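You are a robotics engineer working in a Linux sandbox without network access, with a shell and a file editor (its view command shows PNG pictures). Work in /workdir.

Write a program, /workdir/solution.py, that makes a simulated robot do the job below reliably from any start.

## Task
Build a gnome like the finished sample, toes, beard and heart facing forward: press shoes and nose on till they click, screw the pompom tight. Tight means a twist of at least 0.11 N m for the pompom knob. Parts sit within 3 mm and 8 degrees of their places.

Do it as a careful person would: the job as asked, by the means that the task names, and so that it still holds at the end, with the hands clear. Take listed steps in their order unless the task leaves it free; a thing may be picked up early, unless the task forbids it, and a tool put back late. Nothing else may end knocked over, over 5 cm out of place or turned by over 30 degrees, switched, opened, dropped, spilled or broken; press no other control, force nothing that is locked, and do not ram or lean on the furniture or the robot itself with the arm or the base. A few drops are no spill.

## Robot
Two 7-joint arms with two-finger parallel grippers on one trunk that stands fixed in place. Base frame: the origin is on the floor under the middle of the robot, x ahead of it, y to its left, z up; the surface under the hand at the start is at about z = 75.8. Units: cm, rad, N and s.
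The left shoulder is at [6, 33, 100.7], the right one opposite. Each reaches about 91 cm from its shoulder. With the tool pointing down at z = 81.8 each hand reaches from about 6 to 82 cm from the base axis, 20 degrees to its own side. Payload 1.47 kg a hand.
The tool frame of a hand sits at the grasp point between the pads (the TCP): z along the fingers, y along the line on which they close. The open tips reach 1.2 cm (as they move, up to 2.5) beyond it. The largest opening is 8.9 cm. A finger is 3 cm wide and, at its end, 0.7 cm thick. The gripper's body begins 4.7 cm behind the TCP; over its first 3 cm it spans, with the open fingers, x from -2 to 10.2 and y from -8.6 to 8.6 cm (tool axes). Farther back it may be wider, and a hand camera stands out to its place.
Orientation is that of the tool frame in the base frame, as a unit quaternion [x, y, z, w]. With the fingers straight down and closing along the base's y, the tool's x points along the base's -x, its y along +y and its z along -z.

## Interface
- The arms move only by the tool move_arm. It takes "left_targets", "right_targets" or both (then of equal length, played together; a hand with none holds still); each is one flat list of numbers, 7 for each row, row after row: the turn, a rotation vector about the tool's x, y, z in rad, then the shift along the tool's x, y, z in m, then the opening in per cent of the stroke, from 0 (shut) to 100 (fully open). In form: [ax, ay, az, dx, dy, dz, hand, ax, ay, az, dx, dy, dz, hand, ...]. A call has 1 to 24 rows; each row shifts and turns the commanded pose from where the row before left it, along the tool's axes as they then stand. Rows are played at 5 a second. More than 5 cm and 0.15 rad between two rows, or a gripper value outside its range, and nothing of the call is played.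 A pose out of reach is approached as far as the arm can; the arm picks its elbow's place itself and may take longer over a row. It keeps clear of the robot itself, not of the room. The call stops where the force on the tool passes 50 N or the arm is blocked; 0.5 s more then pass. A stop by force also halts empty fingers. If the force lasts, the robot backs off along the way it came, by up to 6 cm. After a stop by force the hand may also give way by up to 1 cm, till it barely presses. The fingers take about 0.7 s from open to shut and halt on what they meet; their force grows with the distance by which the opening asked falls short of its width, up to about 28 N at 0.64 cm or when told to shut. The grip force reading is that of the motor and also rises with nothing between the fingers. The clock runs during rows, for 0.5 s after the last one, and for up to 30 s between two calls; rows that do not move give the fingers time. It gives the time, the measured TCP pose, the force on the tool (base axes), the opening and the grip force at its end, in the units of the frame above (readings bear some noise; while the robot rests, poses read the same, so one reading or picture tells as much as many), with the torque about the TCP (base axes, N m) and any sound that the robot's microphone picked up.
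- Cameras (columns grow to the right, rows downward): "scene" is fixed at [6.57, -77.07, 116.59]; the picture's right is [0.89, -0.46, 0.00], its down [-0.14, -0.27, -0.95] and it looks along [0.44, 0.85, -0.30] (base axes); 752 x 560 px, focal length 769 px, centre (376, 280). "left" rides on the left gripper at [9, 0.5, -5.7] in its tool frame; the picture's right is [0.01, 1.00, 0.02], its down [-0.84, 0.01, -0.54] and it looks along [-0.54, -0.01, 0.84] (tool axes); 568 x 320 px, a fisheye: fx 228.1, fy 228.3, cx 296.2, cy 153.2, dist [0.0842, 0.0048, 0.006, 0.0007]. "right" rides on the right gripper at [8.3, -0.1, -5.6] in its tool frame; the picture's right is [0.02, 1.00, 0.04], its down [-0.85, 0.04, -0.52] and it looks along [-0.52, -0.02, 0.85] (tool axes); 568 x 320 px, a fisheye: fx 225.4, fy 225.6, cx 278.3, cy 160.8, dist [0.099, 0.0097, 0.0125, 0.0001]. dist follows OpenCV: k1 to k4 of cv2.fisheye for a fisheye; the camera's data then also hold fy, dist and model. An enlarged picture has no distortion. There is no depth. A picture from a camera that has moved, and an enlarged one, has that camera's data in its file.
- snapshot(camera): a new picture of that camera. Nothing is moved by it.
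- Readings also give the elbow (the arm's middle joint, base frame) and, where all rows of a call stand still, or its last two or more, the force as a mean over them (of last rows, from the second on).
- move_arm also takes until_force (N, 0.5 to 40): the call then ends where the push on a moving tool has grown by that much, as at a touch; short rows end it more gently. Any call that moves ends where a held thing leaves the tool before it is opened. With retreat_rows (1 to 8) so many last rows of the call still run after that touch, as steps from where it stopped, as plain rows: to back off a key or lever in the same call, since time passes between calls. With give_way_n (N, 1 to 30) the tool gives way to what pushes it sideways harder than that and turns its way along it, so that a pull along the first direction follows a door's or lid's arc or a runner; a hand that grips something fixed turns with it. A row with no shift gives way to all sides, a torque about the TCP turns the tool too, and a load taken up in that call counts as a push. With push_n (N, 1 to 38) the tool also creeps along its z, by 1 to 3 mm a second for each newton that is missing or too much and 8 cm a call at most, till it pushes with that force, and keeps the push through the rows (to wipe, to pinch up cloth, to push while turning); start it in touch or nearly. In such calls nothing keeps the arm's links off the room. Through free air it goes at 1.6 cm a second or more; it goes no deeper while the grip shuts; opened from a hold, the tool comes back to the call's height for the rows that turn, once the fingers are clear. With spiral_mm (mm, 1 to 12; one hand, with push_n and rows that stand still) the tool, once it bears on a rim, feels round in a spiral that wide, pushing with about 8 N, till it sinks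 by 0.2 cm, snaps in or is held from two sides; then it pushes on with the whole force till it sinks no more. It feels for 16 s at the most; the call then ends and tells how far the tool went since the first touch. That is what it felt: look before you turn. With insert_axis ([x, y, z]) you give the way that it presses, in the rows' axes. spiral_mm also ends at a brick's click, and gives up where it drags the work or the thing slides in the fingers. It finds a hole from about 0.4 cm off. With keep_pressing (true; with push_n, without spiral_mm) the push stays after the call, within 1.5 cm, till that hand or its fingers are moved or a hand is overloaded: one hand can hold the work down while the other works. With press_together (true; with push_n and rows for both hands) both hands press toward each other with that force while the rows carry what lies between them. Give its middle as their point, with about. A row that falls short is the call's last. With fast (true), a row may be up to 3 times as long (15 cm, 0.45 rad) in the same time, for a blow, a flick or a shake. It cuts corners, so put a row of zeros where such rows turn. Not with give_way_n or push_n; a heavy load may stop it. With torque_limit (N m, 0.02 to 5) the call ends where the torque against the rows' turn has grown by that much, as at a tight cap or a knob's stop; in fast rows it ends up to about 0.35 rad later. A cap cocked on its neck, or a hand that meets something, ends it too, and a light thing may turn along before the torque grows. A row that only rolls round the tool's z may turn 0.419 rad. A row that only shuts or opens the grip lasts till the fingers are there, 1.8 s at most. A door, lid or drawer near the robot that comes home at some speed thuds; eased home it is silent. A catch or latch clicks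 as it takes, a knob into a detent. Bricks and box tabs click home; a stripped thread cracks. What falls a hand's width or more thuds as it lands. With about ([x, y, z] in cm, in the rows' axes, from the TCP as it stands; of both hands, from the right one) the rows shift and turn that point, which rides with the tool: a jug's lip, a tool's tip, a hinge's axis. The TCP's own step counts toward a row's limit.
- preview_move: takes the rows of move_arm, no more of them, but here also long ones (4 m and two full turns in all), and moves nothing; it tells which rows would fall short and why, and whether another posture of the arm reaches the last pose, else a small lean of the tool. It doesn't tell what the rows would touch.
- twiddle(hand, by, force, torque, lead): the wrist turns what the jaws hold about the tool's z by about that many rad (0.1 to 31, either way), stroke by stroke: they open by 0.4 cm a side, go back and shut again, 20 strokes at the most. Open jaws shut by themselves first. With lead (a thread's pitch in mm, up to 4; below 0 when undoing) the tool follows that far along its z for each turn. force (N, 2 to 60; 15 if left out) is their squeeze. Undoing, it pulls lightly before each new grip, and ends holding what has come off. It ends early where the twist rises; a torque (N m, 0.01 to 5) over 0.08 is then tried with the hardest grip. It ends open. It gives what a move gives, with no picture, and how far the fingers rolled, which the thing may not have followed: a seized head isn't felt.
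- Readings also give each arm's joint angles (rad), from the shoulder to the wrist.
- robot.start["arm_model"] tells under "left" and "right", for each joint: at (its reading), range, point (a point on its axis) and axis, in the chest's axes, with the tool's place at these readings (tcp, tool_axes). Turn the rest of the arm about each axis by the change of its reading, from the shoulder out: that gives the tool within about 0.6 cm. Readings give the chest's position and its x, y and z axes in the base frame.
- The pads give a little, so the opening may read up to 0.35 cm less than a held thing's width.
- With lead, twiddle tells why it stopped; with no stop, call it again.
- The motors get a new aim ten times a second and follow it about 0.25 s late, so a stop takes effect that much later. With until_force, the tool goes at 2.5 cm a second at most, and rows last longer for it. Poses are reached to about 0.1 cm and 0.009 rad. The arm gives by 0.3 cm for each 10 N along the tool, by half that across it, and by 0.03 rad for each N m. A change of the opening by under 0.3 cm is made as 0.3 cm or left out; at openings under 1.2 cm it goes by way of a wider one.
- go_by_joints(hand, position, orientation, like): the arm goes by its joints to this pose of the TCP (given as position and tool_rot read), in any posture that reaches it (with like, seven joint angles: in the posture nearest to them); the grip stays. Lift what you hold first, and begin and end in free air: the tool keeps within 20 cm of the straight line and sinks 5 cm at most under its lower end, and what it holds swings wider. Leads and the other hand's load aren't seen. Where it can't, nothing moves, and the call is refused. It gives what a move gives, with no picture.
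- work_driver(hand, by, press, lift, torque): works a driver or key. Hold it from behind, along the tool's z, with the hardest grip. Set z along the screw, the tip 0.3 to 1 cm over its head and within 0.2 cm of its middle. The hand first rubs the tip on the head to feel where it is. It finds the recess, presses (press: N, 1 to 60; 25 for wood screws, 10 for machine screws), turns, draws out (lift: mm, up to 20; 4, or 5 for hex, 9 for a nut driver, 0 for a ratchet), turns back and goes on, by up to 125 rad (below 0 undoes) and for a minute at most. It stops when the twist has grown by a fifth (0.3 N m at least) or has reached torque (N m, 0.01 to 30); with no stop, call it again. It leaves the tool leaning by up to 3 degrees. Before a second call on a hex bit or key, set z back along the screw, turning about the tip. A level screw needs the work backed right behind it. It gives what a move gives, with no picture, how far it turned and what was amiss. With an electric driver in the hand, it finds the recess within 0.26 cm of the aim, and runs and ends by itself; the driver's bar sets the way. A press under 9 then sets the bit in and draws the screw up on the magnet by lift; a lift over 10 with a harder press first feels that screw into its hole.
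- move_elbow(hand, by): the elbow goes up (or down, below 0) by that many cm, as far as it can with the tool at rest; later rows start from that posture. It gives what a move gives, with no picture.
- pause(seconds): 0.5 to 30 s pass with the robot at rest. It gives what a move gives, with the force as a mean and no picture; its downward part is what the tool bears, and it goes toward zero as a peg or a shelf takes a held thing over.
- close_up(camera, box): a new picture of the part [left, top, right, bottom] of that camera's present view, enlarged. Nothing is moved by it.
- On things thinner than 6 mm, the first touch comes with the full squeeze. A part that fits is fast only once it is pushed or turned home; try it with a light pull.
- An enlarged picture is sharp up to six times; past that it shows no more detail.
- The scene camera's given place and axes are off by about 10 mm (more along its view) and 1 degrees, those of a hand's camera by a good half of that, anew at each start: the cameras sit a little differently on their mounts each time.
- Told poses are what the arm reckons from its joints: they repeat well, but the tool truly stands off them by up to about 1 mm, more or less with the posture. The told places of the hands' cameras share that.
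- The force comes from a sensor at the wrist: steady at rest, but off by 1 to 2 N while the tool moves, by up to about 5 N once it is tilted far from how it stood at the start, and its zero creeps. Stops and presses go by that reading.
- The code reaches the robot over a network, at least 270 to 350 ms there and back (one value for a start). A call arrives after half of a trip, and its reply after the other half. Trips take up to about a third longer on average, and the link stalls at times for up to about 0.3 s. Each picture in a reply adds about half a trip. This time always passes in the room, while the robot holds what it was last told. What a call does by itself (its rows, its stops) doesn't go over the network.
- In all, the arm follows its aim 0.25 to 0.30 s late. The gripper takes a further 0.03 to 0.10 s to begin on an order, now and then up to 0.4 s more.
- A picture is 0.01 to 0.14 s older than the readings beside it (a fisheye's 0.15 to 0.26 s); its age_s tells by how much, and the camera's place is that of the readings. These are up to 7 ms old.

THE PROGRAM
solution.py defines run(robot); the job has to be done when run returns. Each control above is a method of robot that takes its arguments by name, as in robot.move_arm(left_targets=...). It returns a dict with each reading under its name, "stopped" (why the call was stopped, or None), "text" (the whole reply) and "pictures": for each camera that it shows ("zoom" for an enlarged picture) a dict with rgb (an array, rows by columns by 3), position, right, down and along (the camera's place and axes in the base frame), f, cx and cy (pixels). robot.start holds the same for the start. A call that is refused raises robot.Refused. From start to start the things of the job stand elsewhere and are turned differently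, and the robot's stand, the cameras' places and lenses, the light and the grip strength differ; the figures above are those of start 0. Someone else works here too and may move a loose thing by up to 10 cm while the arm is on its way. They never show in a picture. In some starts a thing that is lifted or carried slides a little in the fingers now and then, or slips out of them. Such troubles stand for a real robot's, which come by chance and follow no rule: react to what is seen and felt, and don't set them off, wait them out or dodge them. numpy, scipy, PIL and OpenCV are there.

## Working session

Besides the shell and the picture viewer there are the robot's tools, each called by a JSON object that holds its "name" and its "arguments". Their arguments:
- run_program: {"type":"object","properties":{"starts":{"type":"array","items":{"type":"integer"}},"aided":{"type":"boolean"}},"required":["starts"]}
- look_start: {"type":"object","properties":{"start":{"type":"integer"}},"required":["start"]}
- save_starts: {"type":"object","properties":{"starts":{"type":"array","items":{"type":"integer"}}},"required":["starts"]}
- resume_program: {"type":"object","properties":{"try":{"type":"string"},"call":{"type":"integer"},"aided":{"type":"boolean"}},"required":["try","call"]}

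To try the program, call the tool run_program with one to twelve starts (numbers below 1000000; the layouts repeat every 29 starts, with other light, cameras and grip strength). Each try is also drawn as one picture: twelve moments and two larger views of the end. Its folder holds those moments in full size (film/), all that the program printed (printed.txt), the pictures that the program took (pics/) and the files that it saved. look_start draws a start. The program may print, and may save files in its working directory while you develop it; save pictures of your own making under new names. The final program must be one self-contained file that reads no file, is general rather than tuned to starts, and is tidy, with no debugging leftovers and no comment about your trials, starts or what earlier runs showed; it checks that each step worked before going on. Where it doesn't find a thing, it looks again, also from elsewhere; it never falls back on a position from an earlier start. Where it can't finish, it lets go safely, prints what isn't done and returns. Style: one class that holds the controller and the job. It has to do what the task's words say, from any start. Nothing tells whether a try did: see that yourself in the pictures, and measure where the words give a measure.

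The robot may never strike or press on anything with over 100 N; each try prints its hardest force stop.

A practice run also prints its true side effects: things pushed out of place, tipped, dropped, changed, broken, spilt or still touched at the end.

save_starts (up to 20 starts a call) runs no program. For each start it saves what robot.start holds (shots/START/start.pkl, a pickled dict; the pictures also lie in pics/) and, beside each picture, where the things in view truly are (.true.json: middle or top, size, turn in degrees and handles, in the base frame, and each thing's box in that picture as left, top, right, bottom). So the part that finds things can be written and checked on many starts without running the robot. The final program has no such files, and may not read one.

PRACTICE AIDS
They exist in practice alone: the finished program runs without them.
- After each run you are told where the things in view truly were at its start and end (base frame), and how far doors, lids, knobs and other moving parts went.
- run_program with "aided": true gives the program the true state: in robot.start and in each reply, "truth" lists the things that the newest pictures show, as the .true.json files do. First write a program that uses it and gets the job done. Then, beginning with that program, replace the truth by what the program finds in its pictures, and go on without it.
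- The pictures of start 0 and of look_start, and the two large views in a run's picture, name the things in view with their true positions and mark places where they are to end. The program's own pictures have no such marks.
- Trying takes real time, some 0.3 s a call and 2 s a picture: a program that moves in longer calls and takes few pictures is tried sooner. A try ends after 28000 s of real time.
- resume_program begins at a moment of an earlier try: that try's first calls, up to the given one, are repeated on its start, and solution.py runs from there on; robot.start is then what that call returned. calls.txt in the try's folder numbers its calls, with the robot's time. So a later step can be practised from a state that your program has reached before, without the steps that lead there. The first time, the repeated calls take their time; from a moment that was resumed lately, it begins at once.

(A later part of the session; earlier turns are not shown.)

```bash
cd /workdir/dev; cat geo.py det.py; cat mock.py rundev.py
```

```text
FULL = 8.88
TABLE = 75.8
MAT = 0.3
NOWHERE = np.eye(4)
ROUGH_HAND = np.array([(0, 0, -1, 3.5), (0, 4, -6, 4.5), (0, -4, -6, 4.5), (0, 0, -12, 6), (9, 0, -8, 2.5), (0, 3.5, -1, 3), (0, -3.5, -1, 3)])

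def box_balls(box):
    """Balls (x, y, z, radius) that fill a rounded box."""
    radius = box[6] + min(box[3:6].min(), 0.5)
    spans = [np.linspace(-half, half, 1 + int(np.ceil(2 * half / max(1.2 * radius, 0.6) - 1e-6))) for half in box[3:6] + box[6] - radius]
    centres = np.stack(np.meshgrid(*spans), -1).reshape(-1, 3) + box[:3]
    return np.c_[centres, np.full(len(centres), radius)]

@lru_cache
def hand_balls(opening):
    """The hand as balls in the tool frame: its body, and its fingers."""
    filled = [box_balls(box) for box in hand_boxes(opening)]
    return np.vstack([filled[k] for k in (0, 1, 2, 3, 4, 5, 9, 13)]), np.vstack([filled[k] for k in (6, 7, 8, 10, 11, 12)])

def place_balls(tools, balls):
    centres = balls[:, :3] @ tools[:, :3, :3].transpose(0, 2, 1) + tools[:, None, :3, 3]
    return np.concatenate([centres, np.broadcast_to(balls[:, 3:], centres.shape[:2] + (1,))], 2)

def room(balls, tree, floor=-np.inf):
    """The least gap from each set of balls to the tree's points and to the floor."""
    gap = np.minimum(tree.query(balls[..., :3], distance_upper_bound=11)[0], balls[..., 2] - floor)
    return (gap - balls[..., 3]).min(-1, initial=9)

def thinned(points, spacing):
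    return points[np.unique(np.floor(points / spacing), axis=0, return_index=True)[1]]

def skin(pieces):
    """Points all over the surface of the pieces."""
    triangles = np.vstack([piece.points[ConvexHull(piece.points).simplices] for piece in pieces])
    shares = np.array([(a, b, 8 - a - b) for a in range(9) for b in range(9 - a)]) / 8
    return thinned((shares @ triangles).reshape(-1, 3), 0.4)

SLICE = turned((7.1, 0), (7.1, 2.15))
BULK = {"base": [SLICE], "sample": [SLICE, turned((6.5, 2.2), (4, 11.5))]}
SKINS = {name: skin(shape + BULK.get(name, [])) for name, shape in SHAPES.items()}

Grasp = namedtuple("Grasp", "tool width cost")

def pinch(width, height, lowest, heading, tilt, cost=0.0, ahead=0.0, at=np.eye(4)):
    """A grasp across a part's z axis at that height, with the fingertips no lower than `lowest`."""
    sin, cos = abs(np.sin(rad(tilt))), np.cos(rad(tilt))
    depth = (height - lowest - (1.5 - ahead * np.sign(tilt)) * sin + 0.45 * (sin + cos - 1)) / cos
    rotation = pointing(heading, tilt)
    return Grasp(at @ frame(height * UP - rotation @ [ahead, 0, fingertip(width) - depth], rotation), width, cost)

def stick_grasp(tilt):
    """The corners of the fingers on the heart's stick, so that it can be stood up."""
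    rotation = pointing(180, tilt)
    corner = rotation @ [-1.05, 0, fingertip(0.6) - 0.45]
    return Grasp(frame([0, 0, 6.6] - corner, rotation), 0.6, abs(tilt - 45) / 60)

GRASPS = {
    "shoe": [pinch(2.5, 1.1, 0.3, 180, tilt, abs(tilt - 5) / 40, 0.005 * tilt - 0.1) for tilt in (0, 7, 14, 21)]
            + [pinch(2.5, 1.1, 0.3, 0, tilt, 0.5 + abs(tilt) / 40, 0.1) for tilt in (0, -7, -14)],
    "nose": [pinch(2.2, 0.9, 0.3, 0, tilt, abs(tilt) / 40, 0.03 * tilt) for tilt in (0, 12, -12, 24, -24)],
    "pompom": [pinch(3.0, 1.3, 0.4, 0, 0)],
    "body": [pinch(5.6, 3.9, 2.3, 0, tilt, abs(tilt - 42) / 50, -0.3) for tilt in (38, 42, 46, 50)],
    "hat": [pinch(4.2, 4.8, 4.2, 0, tilt, abs(tilt) / 20) for tilt in (0, 10, -10)],
    "beard": [pinch(5.6, 1.7, 0.6, back + off, tilt, abs(tilt - 42) / 50 + abs(off) / 100, -0.3)
              for back in (0, 180) for off in (0, 15, -15, 30, -30) for tilt in (38, 42, 46)],
    "heart": [stick_grasp(tilt) for tilt in (45, 35, 55)],
}
NOSE_GRASPS = [pinch(5.6, 1.5, 0.55, heading, tilt, abs(tilt) / 50) for heading in (0, 180) for tilt in (0, 12, -12, 24, -24)]
ROD_GRASPS = [pinch(0.8, 18.5, 17.5, heading, tilt, abs(tilt) / 50, 0.02 * tilt) for heading in range(0, 360, 30) for tilt in (15, -15, 35, -35)]
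SQUEEZING_GRASPS = [pinch(7.9, 1.4, 0.4, heading, tilt, abs(tilt) / 50, at=frame((1.2, 0, 0))) for heading in (90, 270) for tilt in (0, 12, -12, 24, -24)]
SHIFTING_GRASPS = {
    "shoe": [pinch(2.5, 1.1, 0.3, heading, tilt, abs(tilt) / 50, 0.02 * tilt) for heading, tilt in ((0, 14), (0, 28), (180, -14), (180, -28))]
            + [pinch(3.8, 1.1, 0.35, heading, tilt, 0.8 + abs(tilt) / 50, 0.03 * tilt, frame((0.65, 0, 0)))
               for heading in (90, 270) for tilt in (0, 12, -12, 24, -24)],
    "pompom": [pinch(3.0, 1.3, 0.4, 0, tilt, abs(tilt) / 50, 0.025 * tilt) for tilt in (15, -15, 30, -30)],
    "hat": [pinch(4.2, 4.8, 3.9, 0, tilt, abs(tilt) / 20, 0.025 * tilt) for tilt in (25, -25)],
    "body": [pinch(5.6, 4.9, 3.6, 0, tilt, abs(tilt) / 50) for tilt in (0, 20, -20)],
    "beard": NOSE_GRASPS,
    "heart": [pinch(0.6, 0.6, 0.25, heading, 0, 0.3, at=frame((0.6, 0, along), ALONG_X.T)) for heading in (0, 180) for along in (6.5, 4.5)],
}
STEADYING_GRASPS = [pinch(0.0, 2.8, 2.8, heading, tilt, abs(abs(tilt) - 30) / 50, 1.2 * np.sign(tilt), frame((5.4, 0, 0)))
                    for heading in range(0, 360, 45) for tilt in (30, -30, -45) if tilt * np.cos(rad(heading)) < 1]

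def kind(name):
    return name.rstrip("12")

def alike(name, pose):
    """The poses in which the part looks the same."""
    count = SYMMETRY[kind(name)]
    return np.array([pose @ frame(rotation=yawed(360 * k / count)) for k in range(count)])

def penalty(margin, enough):
    return np.where(margin > 0, np.maximum(1 - margin / enough, 0) ** 2, np.inf)

def raised(height, axis=UP):
    """The way along the axis by that much."""
    return lambda tools: shifted(tools, height * axis)

def backed(length):
    """The way back along the fingers by that much."""
    return lambda tools: tools @ frame((0, 0, -length))

CELL = 0.4
GRID = np.stack(np.meshgrid(np.arange(15, 100, CELL), np.arange(-62, 70, CELL), indexing="ij"), -1)
Look = namedtuple("Look", "mark merit patches")
LOOKS = {
    "base": Look((0, 0, 2.2), 0.17, [(6.5, 7.3, 9.5, 0.95, 0.03, -0.17)]),
    "sample": Look((0, 0, 2.2), 0.14, [(6.5, 7.3, 9.5, 0.7, 0.1, -0.1)]),
    "hat": Look((0, 0, 2.0), 0.25, [(2.5, 3.2, 4.4, 0.8, 0.48, 0.15)]),
    "body": Look((0, 0, 5.5), 0.22, [(2.6, 3.1, 4.4, 0.7, 0.0, 0.0)]),
    "beard": Look((0, 0, 2.6), 0.13, [(0.2, 0.9, 2.5, -1.0, 0.1, -0.1), (2.6, 3.1, 4.4, 0.5, -0.08, 0.06)]),
    "heart": Look((0, 0, 10.4), 0.3, [(1.3, 2.1, 3.0, 0.9, 1.05, 0.25)]),
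    "pompom": Look((0, 0, 1.3), 0.3, [(1.3, 1.7, 2.7, 0.95, -0.03, -0.02)]),
    "nose": Look((0, 0, 0.9), 0.35, [(0.9, 1.3, 2.3, 0.95, 0.08, -0.15)]),
    "shoe": Look((0.6, 0, 1.0), 0.33, [(1.2, 1.9, 2.9, 0.4, 0.32, -0.22)]),
}
RESTS = {"beard": [frame((0, 0, 6.8))], "heart": [frame((0, 0, 0.6), ALONG_X)]}

def paint(image, view, pieces, value, border):
    for piece in pieces:
        ahead = piece.points[(piece.points - view.pose[:3, 3]) @ view.pose[:3, 2] > 1]
        if len(ahead):
            hull = cv2.convexHull(np.rint(np.clip(project(view, ahead), -9999, 9999)).astype(np.int32))
            cv2.fillConvexPoly(image, hull, value)
            cv2.polylines(image, [hull], True, value, border)
    return image

def tones(view):
    """Brightness, redness and blueness on a log scale; NaN where the view is covered."""
    red, green, blue = cv2.split(np.log(cv2.GaussianBlur(view.rgb.astype(np.float32), (0, 0), 1.5) + 8))
    return paint(cv2.merge([np.maximum(red, 4), red - green, blue - green]), view, view.covers, [np.nan] * 3, 5)

def layer(views, images, height, grid=GRID):
    """What each image shows at the grid's points at that height; NaN where it does not see them."""
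    points = np.dstack([grid, np.full(grid.shape[:2], height)])
    return np.array([cv2.remap(image, np.clip(project(view, points), -9, 9999).astype(np.float32), None, cv2.INTER_NEAREST, borderValue=[np.nan] * 3)
                     for view, image in zip(views, images)])

def blobs(views, patches, height):
    """The places where the views agree on such patches at that height, with their scores, the likeliest first."""
    stack = layer(views, map(tones, views), height)
    count = np.isfinite(stack).sum(0)
    seen = (count >= 2).astype(np.float32)
    agreed = np.nan_to_num(np.take_along_axis(np.sort(stack, 0), np.maximum(count - 1, 0)[None] // 2, 0)[0])
    score = seen[..., 0] * np.minimum(count[..., 0] / 4, 1) ** 0.3
    for inner, gap, outer, *contrast in patches:
        reach = int(outer / CELL)
        distance = CELL * np.hypot(*np.mgrid[-reach:reach + 1, -reach:reach + 1])
        means, scatter = [], 0
        for kernel, weight in (distance <= inner, 0.5), ((distance >= gap) & (distance <= outer), 2):
            share, first, second = (cv2.filter2D(seen * agreed ** power, -1, kernel / kernel.sum()) for power in range(3))
            means.append(first / np.maximum(share, 0.01))
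            scatter = scatter + weight * np.abs(second / np.maximum(share, 0.01) - means[-1] ** 2) @ [1, 3, 3] + (1 - share[..., 0]) ** 3
        found, wanted = (means[0] - means[1]) * [1, 2, 2], np.array(contrast) * [1, 2, 2]
        match = found @ wanted / (wanted @ wanted)
        stray = ((found - match[..., None] * wanted) ** 2).sum(-1)
        score = score * (np.tanh(np.maximum(match, 0)) / np.sqrt(1 + 6 * (scatter + stray) / (wanted @ wanted))) ** (1 / len(patches))
    peaks = (score == ndimage.maximum_filter(score, 2 * reach + 1)) & (score > 0.18)
    return sorted(zip(score[peaks], np.c_[GRID[peaks], np.full(peaks.sum(), height)]), key=lambda peak: -peak[0])

def evidence(views, pieces):
    """How much of the pieces' outline lies on edges."""
    strength = np.concatenate([edge_strength(view, *seen_outline(view, pieces, 0.16), 0.3).max(1) for view in views])
    return (strength / (strength + 20) - 0.3).sum()

def facing(views, point):
    """The views that show the point, the closest first."""
    seeing = [view for view in views if inside(view, project(view, point), 30) and not hidden(view.pose[:3, 3], point[None], view.covers)[0]]
    return sorted(seeing, key=lambda view: np.linalg.norm(view.pose[:3, 3] - point) / view.f)

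def recognise(views, name, shape, rest, point):
    """The fit of the part in that resting pose with its mark at the point, turned as suits the views best."""
    views = facing(views, point)[:5]
    pose = shifted(rest, point - carry(rest, LOOKS[kind(name)].mark))
    if len(views) < 2:
        return Fit(pose, 0, 0, 0)
    turning = SYMMETRY[kind(name)] < 3 or abs(rest[2, 2]) < 0.99
    if turning:
        pose = max((frame(point, yawed(yaw)) @ shifted(pose, -point) for yaw in range(0, 360, 6)),
                   key=lambda pose: evidence(views[:4], [moved(piece, pose) for piece in shape]))
    return fit_pose(shape, pose, views, [0.001, 0.001, 0.1 if turning else 0.001, 0.35, 0.35, 0.1, 0.01], frame(point))

def carve(views, known, table):
    """Points in the low things that lie about besides the known pieces: what most views show as warm or bright."""
    grid, heights, masks = GRID[::2, ::2], table + np.arange(1, 5.6, 0.75), []
    for view in views:
        bright, red, blue = cv2.split(tones(view))
        mask = ((red - blue > 0.22) | (red > 0.3) | (bright > 5.1) & (blue < 0.13)) & (bright > 4.1)
        masks.append(paint(np.where(np.isnan(bright), bright, mask), view, known, 0.4, 9))
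    stack = np.array([layer(views, masks, height, grid) for height in heights])
    count = np.isfinite(stack).sum(1)
    level, *cell = np.nonzero(np.minimum.accumulate((count >= 2) & (np.nansum(stack, 1) > 0.7 * count)))
    return np.c_[grid[tuple(cell)], heights[level]]

def mat_edge(view, table):
    """How far ahead the blue cutting mat begins; the parts lie in front of it."""
    bright, red, blue = np.moveaxis(layer([view], [tones(view)], table)[0], -1, 0)
    lane = np.isfinite(bright) & (np.abs(GRID[..., 1] - view.pose[1, 3]) < 12)
    bluish = lane & (bright > 4) & (blue > np.nanpercentile(blue, 30) + 0.12)
    rows = ndimage.uniform_filter1d(bluish.sum(1) / np.maximum(lane.sum(1), 1), 9) > 0.3
    return GRID[rows, 0, 0].min(initial=85)

import sys,os; sys.path.insert(0,'/workdir')
exec(compile(''.join(open(f'/workdir/dev/{f}.py').read() for f in 'core vis geo det job aid'.split()),'/workdir/solution.py','exec'))
os.chdir('/workdir')
from lib_truth import things,start
class Robot:
    class Refused(Exception): pass
    def __init__(s,n):
        s.start=start(n); s.st=dict(s.start,left_grasp_force=25,right_grasp_force=25); s.arm={h:read_arm(s.start,h) for h in HANDS}; s.cmd={}; s.stop={h:0 for h in HANDS}; s.n=0
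        for h in HANDS: s.put(h,forward(s.arm[h],np.array(s.st[h+'_joint angles']))[0][0],s.st[h+'_joint angles'])
    def put(s,h,pose,like):
        s.cmd[h]=pose; q=solve_joints(s.arm[h],pose[None],[like],8)[0][0]; p=forward(s.arm[h],q)[0][0]
        s.st={**s.st,h+'_joint angles':q,h+'_position':p[:3,3],h+'_tool_rot':Rotation.from_matrix(p[:3,:3]).as_quat(),'stopped':None}
        return s.st
    def go_by_joints(s,hand,position,like,orientation): s.n+=1; return s.put(hand,frame(position,Rotation.from_quat(orientation).as_matrix()),like)
    def move_arm(s,**a):
        h='left' if 'left_targets' in a else 'right'; s.n+=1
        for r in np.reshape(a[h+'_targets'],(-1,7)):
            s.cmd[h]=s.cmd[h]@frame(r[3:6]*100,turn(r[:3]))
            if abs(r[2])>.1: s.put(h,s.cmd[h],s.st[h+'_joint angles'])
        s.put(h,s.cmd[h],s.st[h+'_joint angles']); s.st[h+'_grip_width']=max(r[6]*FULL/100,s.stop[h])
        if 'torque_limit' in a:
            s.turns=getattr(s,'turns',0)+1
            if s.turns>1: s.st['stopped']='torque'; s.st[h+'_ft_torque']=np.array([0,0,.3])
        return s.st
class Mock(GnomeBuilder):
    o=''
    def survey(c):
        P=truth_poses(things(c.s)); z=c.table=c.floor=P['base'][2,3]; cl=[]
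        for h in HANDS: c.park(h)
        for n,p in P.items():
            if kind(n) in SHAPES and n in c.missing(): c.attach(n,None,p)
        if 'sign' in P: cl+=[carry(P['sign'],skin([block((0,0,2),np.array((1.1,4.5,2)))]))]
        if 'stand' in P: cl+=[carry(P['stand'],skin([block((0,0,.7),np.array((4,6.5,.7)))]))]
        c.clutter=np.vstack(cl); c.bench=ConvexHull([c.pose(n)[:2,3] for n in c.others('sample',*c.missing())]).equations; c.home={n:P[n] for n in ('base','beard')}
        c.done|=set(c.missing())-{'sample'}
        if os.environ.get('TOUR'):
            c.floor=z+25
            for h in HANDS: c.edge[h]=np.clip(P['beard'][0,3]+8,52,80); c.fix[h]=np.eye(4); c.tour(h,0)
            c.floor=z
    def look(c,*a): pass
    def picture(c,*a): pass
    def refine(c,name,*a): return Fit(c.pose(name),0,1,1)
    def grasp(c,name,take):
        c.robot.stop[take.hand]=take.grasp.width; c.o+=' %s:%s%.1f'%(name[:3],take.hand[0],take.cost); super().grasp(name,take)
    def squeeze(c): c.o+=' SQ'; h=super().squeeze(); c.clicked.add('nose'); return h
    def bring(c,name,give): super().bring(name,give); c.o+='>%.1f'%give.cost
    def release(c,name,parent,way): h=c.parent[name]; super().release(name,parent,way); c.robot.stop[h]=0
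    def steady(c,h): r=super().steady(h); c.o+=' steady' if r else ' UNSTEADY'; return r
    def set_down(c,name,takes): c.o+=' ['; c.down=1; super().set_down(name,takes); c.down=0; c.o+=']'
    down=0
    def clear_to(c,h,g): r=super().clear_to(h,g); c.o+='' if r else "'"; return r
    def feed(c,h,goal,limit,step=.2):
        ax=unit((goal-c.aim[h])[:3,3]); d=np.linalg.norm((goal-c.aim[h])[:3,3])
        d=d-.6 if c.down else min(d,c.height(c.load(h)[0])) if c.load(h) else .6
        c.move(h,shifted(c.aim[h],d*ax)); c.clicks+=limit==18; return limit
if __name__=='__main__':
  for s in map(int,sys.argv[1:]):
    c=Mock(Robot(s)); c.s=s; t=time.time(); print=lambda *a:setattr(c,'o',c.o+' <%s>'%a)
    c.build(); sys.stdout.write(f'{s}{c.o} {c.robot.n} calls {time.time()-t:.0f}s\n'.replace(' <the gnome is built>',''))
def run(robot):
    c=Dev(robot)
    try: c.build()
    except SystemError as e: print(e)
    finally: c.say('end'); c.save()
```

```bash
cd /workdir/dev; sed -n 1,400p job.py
```

```text
LEVER = np.array([55, 55, 35, 45, 25, 28, 12])
TOUR = [(-20, 36, -45, 30, 0), (-22, 12, 35, 42, 0), (-11, 2, 100, 10, 10), (-13, 12, 165, 0, 0),
        (8, 10, 180, 5, -15), (8, 34, 200, 8, 15), (-14, 38, 190, 0, 0), (-8, 28, 265, 22, -10)]
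THINGS = ("base", "sample", "hat", "body", "beard", "heart", "pompom", "nose", "shoe1", "shoe2")
CLICKING = {"shoe1", "shoe2", "nose"}
FEELING = [yawed(137.5 * k) @ (0.095 * k ** 0.5, 0, 0) for k in range(14)]
SPARE = 1.8
BORNE = 0.6
TIGHT, TIGHT_ENOUGH = 0.18, 0.14
OFF_HEART = backed(4.5)
Reach = namedtuple("Reach", "cost hand grasp pose way joints before", defaults=[None] * 4)

def cheapest(reaches):
    return min(reaches, key=lambda reach: reach.cost, default=None)

def holds(grasps, hands=HANDS):
    return [Reach(grasp.cost, hand, grasp) for hand in hands for grasp in grasps]

def host(name):
    return "beard" if name == "nose" else "base"

class Trouble(Exception):
    """A step did not go as planned."""

class OutOfReach(Trouble):
    """An arm did not get to where it was sent."""

class GnomeBuilder:
    def __init__(self, robot):
        self.robot, self.state = robot, robot.start
        self.arm = {hand: read_arm(robot.start, hand) for hand in HANDS}
        self.aim = {hand: self.tool(hand) for hand in HANDS}
        self.exit = dict(self.aim)
        self.opening = dict.fromkeys(HANDS, FULL)
        self.lens = {hand: robot.start["pictures"][hand] for hand in HANDS}
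        self.mount = {hand: inverse(self.tool(hand)) @ told_pose(self.lens[hand]) for hand in HANDS}
        self.fix, self.edge = {}, {}
        self.table = self.floor = TABLE
        self.parent = dict.fromkeys(THINGS)
        self.local = dict.fromkeys(THINGS, NOWHERE)
        self.clutter, self.bench, self.home = np.zeros((0, 3)), None, {}
        self.swell, self.clicks, self.clicked, self.done = {}, 0, set(), set()

    # ---- what is where

    def tool(self, hand):
        return frame(self.state[hand + "_position"], Rotation.from_quat(self.state[hand + "_tool_rot"]).as_matrix())

    def joints(self, hand):
        return np.array(self.state[hand + "_joint angles"])

    def width(self, hand):
        return self.state[hand + "_grip_width"]

    def force(self, hand):
        return np.array(self.state[hand + "_contact_force"])

    def twist(self, hand):
        return -self.tool(hand)[:3, 2] @ self.state[hand + "_ft_torque"]

    def pose(self, name):
        if name is None or name in HANDS:
            return self.tool(name) if name else np.eye(4)
        return self.pose(self.parent[name]) @ self.local[name]

    def attach(self, name, parent, pose=None):
        self.local[name] = inverse(self.pose(parent)) @ (self.pose(name) if pose is None else pose)
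        self.parent[name] = parent

    def missing(self):
        return [name for name in THINGS if self.parent[name] is None and np.allclose(self.local[name], NOWHERE)]

    def family(self, name):
        """The thing and all that rides on it."""
        return [name] + [member for child in THINGS if self.parent[child] == name for member in self.family(child)]

    def load(self, hand):
        return self.family(hand)[1:]

    def others(self, *names):
        return [thing for thing in THINGS if not any(thing in self.family(name) for name in names)]

    def pieces(self, names, origin=None):
        back = inverse(self.pose(origin))
        return [moved(piece, back @ self.pose(name)) for name in names for piece in SHAPES[kind(name)]]

    def solids(self, names):
        return self.pieces(names) + [moved(piece, self.pose(name)) for name in names for piece in BULK.get(name, [])]

    def surface(self, names, origin=None):
        back = inverse(self.pose(origin))
        return np.vstack([np.zeros((0, 3))] + [carry(back @ self.pose(name), SKINS[kind(name)]) for name in names])

    def obstacles(self, *without):
        return cKDTree(np.vstack([self.clutter, self.surface(self.others(*without))]))

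    def seat(self, name):
        return self.pose(host(name)) @ SEATS[name]

    def seated(self, name):
        """The right pose for the part that is nearest to its present one."""
        off, period = inverse(self.seat(name)) @ self.pose(name), 360 / SYMMETRY[kind(name)]
        return self.seat(name) @ frame(rotation=yawed(yaw_of(off) if period < 90 else period * round(yaw_of(off) / period)))

    def height(self, name):
        """How far the part is short of its seat."""
        return (inverse(self.seat(name)) @ self.pose(name))[2, 3]

    def holding(self, name, pose):
        """The tool pose that brings the held part to that pose."""
        return pose @ inverse(self.local[name])

    # ---- moving

    def call(self, control, **arguments):
        try:
            self.state = getattr(self.robot, control)(**arguments)
        except self.robot.Refused as refusal:
            raise Trouble(refusal)
        self.clicks += "snap" in str(self.state.get("heard"))
        return self.state["stopped"]

    def check_grips(self):
        for hand in HANDS:
            if self.load(hand) and self.width(hand) < 0.25:
                name = self.load(hand)[0]
                self.attach(name, None, NOWHERE)
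                raise Trouble("the %s slipped out" % kind(name))

    def play(self, hand, rows, goal, rest=1, **options):
        """Plays rows that lead to the goal; tells whether a limit among the options ended them."""
        rows, stopped = [[*row, 100 * self.opening[hand] / FULL] for row in rows + [[0] * 6] * rest], None
        while rows and not stopped:
            stopped = self.call("move_arm", **{hand + "_targets": np.ravel(rows[:24]).tolist()}, **options)
            del rows[:24]
        short = np.linalg.norm((goal - self.tool(hand))[:3, 3]) > 0.8 + 0.15 * np.linalg.norm(self.force(hand))
        self.aim[hand] = self.tool(hand) if stopped or short or "push_n" in options else goal
        if stopped:
            self.aim[OTHER[hand]] = self.tool(OTHER[hand])
        self.check_grips()
        if (stopped or short) and not options:
            raise Trouble(stopped) if stopped else OutOfReach("the %s arm falls short" % hand)
        return bool(stopped or short)

    def move(self, hand, goal, step=2.5, **options):
        """A straight move of the tool."""
        begin = self.aim[hand]
        shift, twist = (goal - begin)[:3, 3] @ begin[:3, :3], turn_of(begin[:3, :3].T @ goal[:3, :3])
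        count = int(np.ceil(max(np.linalg.norm(shift) / step, np.linalg.norm(twist) / 0.12, 1e-6)))
        return self.play(hand, [[*twist / count, *shift / count / 100 @ turn(twist * k / count)] for k in range(count)], goal, **options)

    def settle(self, hand, goal):
        """Moves to the goal and works off what the joints fall short by, at the held part if there is one."""
        point = self.local[self.load(hand)[0]][:3, 3] if self.load(hand) else np.zeros(3)
        self.glide(hand, goal)
        for _ in range(3):
            miss = carry(goal, point) - carry(self.tool(hand), point)
            if np.linalg.norm(miss) < 0.06:
                break
            self.move(hand, shifted(self.aim[hand], 0.7 * miss))

    def glide(self, hand, goal):
        """A straight move that gives up when the hand keeps meeting something."""
        if all(self.move(hand, goal, step=1, rest=0, until_force=limit) for limit in (8, 8, 11, 15)):
            raise Trouble("something is in the %s hand's way" % hand)

    def feed(self, hand, goal, limit, step=0.2):
        """Steps toward the goal till the push reaches the limit or a click is heard; gives the push."""
        begin, zero, clicks = self.aim[hand], self.force(hand), self.clicks
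        way = (goal - begin)[:3, 3]
        for share in np.linspace(0, 1, 2 + int(np.linalg.norm(way) / step))[1:]:
            self.move(hand, shifted(begin, share * way), rest=0)
            push = (zero - self.force(hand)) @ unit(way)
            if push > limit or self.clicks > clicks:
                break
        return push

    def ease(self, hand):
        """Stops pushing."""
        self.move(hand, frame(self.tool(hand)[:3, 3], self.aim[hand][:3, :3]))

    def grip(self, hand, opening):
        self.opening[hand] = min(opening, FULL)
        self.play(hand, [], self.aim[hand])
        return self.width(hand)

    def posed(self, hand, joints):
        """The tool's poses in these postures, with the hand (7) and the arm as rough balls."""
        tools, points, axes = forward(self.arm[hand], joints)
        return tools, np.concatenate([place_balls(tools, ROUGH_HAND), arm_balls(tools, points, axes, self.arm[hand].side)], 1)

    def body_gap(self, hand, balls):
        """The least gap from the posed arm to the other arm, and from its hand to its own upper arm."""
        neighbour = self.posed(OTHER[hand], self.joints(OTHER[hand]))[1][0]
        return np.minimum(ball_gap(balls, neighbour), ball_gap(balls[:, :7], balls[:, 19:]))

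    def clearance(self, hand, joints, tree):
        """The least gap between the arm, with what it holds, and all else, in each posture."""
        tools, balls = self.posed(hand, joints)
        load = thinned(self.surface(self.load(hand), hand), 1.0)
        fine = np.vstack([*hand_balls(round(self.width(hand), 1)), np.c_[load, np.full(len(load), 0.3)]])
        return np.minimum(room(np.concatenate([place_balls(tools, fine), balls[:, 7:19]], 1), tree, self.floor), self.body_gap(hand, balls))

    def clear_to(self, hand, goal):
        """Whether the short straight way to the goal is free and within reach."""
        (joints,), (reached,) = solve_joints(self.arm[hand], goal[None], [self.joints(hand)], 12)
        gaps = self.clearance(hand, np.linspace(self.joints(hand), joints, 4), self.obstacles(hand))
        return reached and comfort(self.arm[hand], joints) > 0.03 and gaps.min() > min(gaps[0] - 0.2, 1.2)

    def route(self, hand, goal):
        """Joint-space way points to the goal posture that keep clear of everything."""
        arm, here, tree = self.arm[hand], self.joints(hand), self.obstacles(hand)
        ends = np.minimum(self.clearance(hand, np.array([here, goal]), tree) - 0.3, 2.5)

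        def clear(way):
            path = np.vstack([np.linspace(a, b, 2 + int(np.abs((b - a) * LEVER).sum() / 2.5)) for a, b in zip(way, way[1:])])
            gone = np.cumsum(np.r_[0, np.abs(np.diff(path, axis=0) * LEVER).sum(1)])
            need = np.minimum(np.minimum(ends[0] + 0.05 * gone, ends[1] + 0.05 * (gone[-1] - gone)), 2.5)
            return all((self.clearance(hand, path[::skip], tree) >= need[::skip]).all() for skip in (6, 1))

        back = np.array([0, -1, 0, 0, 0, 0, 0])
        ways = [[]]
        for lift in (0.1, 0.2, 0.35, 0.5):
            ways += [[(here + goal) / 2 + lift * back], [here + lift * back, goal + lift * back]]
        chance = np.random.default_rng(0)
        ways += [[end + chance.uniform(0, 0.5) * back + chance.normal(0, 0.2, 7) for end in (here, goal)] for _ in range(300)]
        low = np.maximum(arm.low + 0.1, [-9, -1.05, -9, -9, -9, -9, -9])
        for vias in ways:
            way = [here, *[np.clip(via, low, arm.high - 0.1) for via in vias], goal]
            if clear(way):
                return way
        raise Trouble("no clear way for the %s arm" % hand)

    def travel(self, hand, goal, posture=None):
        """Goes through free air to the goal, in a posture like the given one."""
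        arm = self.arm[hand]
        (posture,), (reached,) = posture_for(arm, goal[None]) if posture is None else solve_joints(arm, goal[None], [posture], 15)
        if not reached:
            raise Trouble("out of the %s arm's reach" % hand)
        way = self.route(hand, posture)
        hops = [q for a, b in zip(way, way[1:]) for q in np.linspace(a, b, 2 + int(np.abs((b - a) * LEVER).sum() / 90))[1:]]
        for pose, joints in zip([*forward(arm, np.array(hops))[0][:-1], goal], hops):
            stopped = self.call("go_by_joints", hand=hand, position=pose[:3, 3].tolist(), like=joints.tolist(),
                                orientation=Rotation.from_matrix(pose[:3, :3]).as_quat().tolist())
            self.aim[hand] = self.exit[hand] = self.tool(hand) if stopped else pose
            self.check_grips()
            if stopped:
                raise Trouble(stopped)

    def withdraw(self, hand):
        """Takes the hand back to free air the way it came."""
        try:
            if not np.allclose(self.aim[hand], self.exit[hand]):
                self.move(hand, self.exit[hand], step=1.2, rest=0)
        except OutOfReach:
            self.exit[hand] = self.aim[hand]

    def park(self, hand):
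        side = self.arm[hand].side
        rest = frame([30, 44 * side, self.table + 36], pointing(-90 * side))
        self.withdraw(hand)
        if np.linalg.norm(self.tool(hand) - rest) > 2:
            self.travel(hand, rest)

    # ---- looking

    def picture(self, hand, middle, half):
        """An enlarged picture of a square of the hand camera's view."""
        shot = self.robot.close_up(camera=hand, box=np.r_[middle - half, middle + half].tolist())["pictures"]["zoom"]
        fingers = [piece for side in HANDS for piece in hand_blockers(self.tool(side), self.width(side))]
        return View(shot["rgb"], told_pose(shot) @ self.fix.get(hand, np.eye(4)), shot["f"], np.array([shot["cx"], shot["cy"]]) - 0.5, fingers)

    def look(self, hand, points, margin):
        """An enlarged picture that holds the points with that margin, as far as the lens sees."""
        lens, camera = self.lens[hand], self.tool(hand) @ self.mount[hand] @ self.fix[hand]
        local = carry(inverse(camera), points)
        angle = np.arctan2(np.hypot(local[:, 0], local[:, 1]), local[:, 2])
        bent = angle * np.polyval([*lens["dist"][::-1], 1], angle ** 2)
        pixels = unit(local[:, :2]) * bent[:, None] * lens["f"] + [lens["cx"], lens["cy"]]
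        pad, size = lens["f"] * margin / np.linalg.norm(local, axis=1, keepdims=True), np.array(lens["rgb"].shape[1::-1])
        low, high = np.clip((pixels - pad).min(0), 0, size), np.clip((pixels + pad).max(0), 0, size)
        half = np.clip((high - low).max() / 2, 35, 150)
        return self.picture(hand, np.clip((low + high) / 2, half, size - half), half)

    def look_twice(self, hand, name):
        """Pictures of the thing from either side of where the hand is, as far as there is room."""
        middle, points, views = self.aim[hand], self.surface(self.family(name)), []
        depth = carry(inverse(middle), points)[:, 2]
        points = points[depth > min(-2, np.median(depth))]
        for stand in [stand if self.clear_to(hand, stand) else middle for stand in (middle @ frame((0, -3, 0)), middle @ frame((0, 3, 0)))]:
            self.move(hand, stand)
            views.append(self.look(hand, points, 1.5))
        self.move(hand, middle, rest=0)
        return views

    def covered(self, views, name):
        """The views with all else as what may hide the thing."""
        others = self.solids(self.others(name, *self.missing()))
        return [view._replace(covers=view.covers + others) for view in views]

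    def refine(self, name, views, spread, about, swell=0.0):
        """Fits the thing to the views near where it is thought to be, and farther off if it is not there."""
        shape, views, best = self.pieces(self.family(name), name), self.covered(views, name), None
        for scale in (1, 2.5):
            fit = fit_pose(shape, self.pose(name), views, np.r_[scale * np.array(spread[:6]), spread[6]], about, swell)
            best = fit if best is None or fit.support > best.support + 0.05 else best
            if best.support > 0.8:
                break
        return best

    def measure(self, name, views):
        """Places the thing anew by the views."""
        turning = 0.001 if SYMMETRY[kind(name)] > 2 else 0.03 if name == "base" else 0.08
        leaning = 0.02 if self.parent[name] in HANDS else 0.003
        if name == "base":
            self.attach(name, None, frame(self.pose(name)[:3, 3], yawed(yaw_of(self.pose(name)))))
        about = self.pose(name) if self.parent[name] else frame(self.surface([name]).mean(0))
        fit = self.refine(name, views, [leaning, leaning, turning, 0.3, 0.3, 0.15, 0.01], about)
        if fit.support < 0.6:
            raise Trouble("the %s is not where it was" % kind(name))
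        self.attach(name, self.parent[name], fit.pose)

    def check_hold(self, name, fresh=False, views=()):
        """Finds how the part sits in the fingers: a fresh grip centres and turns it, later it may slide between the pads."""
        hand, pose = self.parent[name], self.pose(name)
        about = self.tool(hand) @ frame((0, 0, fingertip(self.width(hand)) - 0.8))
        spread = [0.03, 0.08, 0.08, 0.2, 0.02, 0.2, 0.002]
        if fresh:
            about[:3, :3] = pose[:3, :3] @ yawed(yaw_of(inverse(pose) @ about @ frame(rotation=yawed(90))) - 90)
            spread, self.swell[name] = [0.01, 0.01, 0.1, 0.03, 0.1, 0.03, 0.03], 0.0
        fit = self.refine(name, [self.look(hand, self.surface(self.family(name)), 1.0), *views], spread, about, self.swell[name])
        if fit.support < 0.45:
            raise Trouble("the %s is not in the hand as it should be" % kind(name))
        self.attach(name, hand, fit.pose)
        self.swell[name] = fit.swell

    def sight(self, name):
        """Places the held part and the mouth of its seat against each other by a close picture of both."""
        mouth = self.seat(name) @ frame((0, 0, ENTRIES[kind(name)]))
        view = self.look(self.parent[name], mouth[None, :3, 3], 2.2)
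        self.check_hold(name, views=[view])
        fit = self.refine(host(name), [view], [0.001, 0.001, 0.001, 0.08, 0.08, 0.03, 0.01], mouth)
        if fit.support > 0.6:
            self.attach(host(name), self.parent[host(name)], fit.pose)

    def overlook(self, hand, x, y, heading, slant, roll):
        """A wide picture from high up, looking `slant` degrees from straight down; from nearer by if x is out of reach."""
        arm, lens = self.arm[hand], self.lens[hand]
        rotation = pointing(arm.side * heading, slant - 32, arm.side * roll)
        tool = frame([x, arm.side * y, self.table + 40] - rotation @ self.mount[hand][:3, 3], rotation)
        tools = np.array([shifted(tool, (-back, 0, 0)) for back in (0, 4, -4, 8, -8, 12, 16, 20)])
        joints, reached = posture_for(arm, tools)
        easy = reached & (comfort(arm, joints) > 0.1) & (self.body_gap(hand, self.posed(hand, joints)[1]) > 3)
        self.travel(hand, tools[easy.argmax()])
        self.move(hand, self.aim[hand], rest=0)
        return self.picture(hand, np.array([lens["cx"], lens["cy"]]), 140)

    def tour(self, hand, ahead):
        """Pictures of the hand's half of the table; its first tour also calibrates its camera."""
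        self.grip(hand, FULL)
        if hand not in self.edge:
            self.edge[hand] = np.clip(mat_edge(self.overlook(hand, 40, 15, 20, 40, 0), self.table), 52, 80)
        views = [self.overlook(hand, self.edge[hand] + ahead + x, *rest) for x, *rest in TOUR]
        self.park(hand)
        if hand not in self.fix:
            self.fix[hand], mat = calibrate(views, self.table)
            self.table = np.median(mat[:, 2]) - MAT
            views = [view._replace(pose=view.pose @ self.fix[hand]) for view in views]
        return views

    def identify(self, name, views):
        """Seeks a missing thing in the views."""
        look, shape, views, found = LOOKS[kind(name)], self.pieces(self.family(name), name), self.covered(views, name), []
        for rest in RESTS.get(name, [np.eye(4)]):
            for score, point in blobs(views, look.patches, self.table + carry(rest, look.mark)[2])[:3]:
                if score > max([look.merit] + [merit for merit, _ in found]):
                    fit = recognise(views, name, shape, rest, point)
                    found.append((score * fit.support ** 3, fit.pose))
        merit, pose = max(found, key=lambda entry: entry[0], default=(0, None))
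        if merit > look.merit:
            self.attach(name, None, pose)

    def survey(self):
        """Looks the table over, again and again from elsewhere till every thing is found."""
        for hand in HANDS:
            self.park(hand)
        self.floor, views = self.table + 25, []
        for ahead in (0, 6, -8):
            views += [view for hand in HANDS for view in self.tour(hand, ahead)]
            for name in self.others(*self.missing(), *self.done):
                try:
                    self.measure(name, facing(views, self.pose(name)[:3, 3])[:5])
                except Trouble:
                    self.attach(name, None, NOWHERE)
            for name in self.missing():
                self.identify(name, views)
            if not self.missing():
                break
        self.floor, self.clutter = self.table, carve(views, self.solids(THINGS), self.table)
        if set(self.missing()) - {"sample"}:
```

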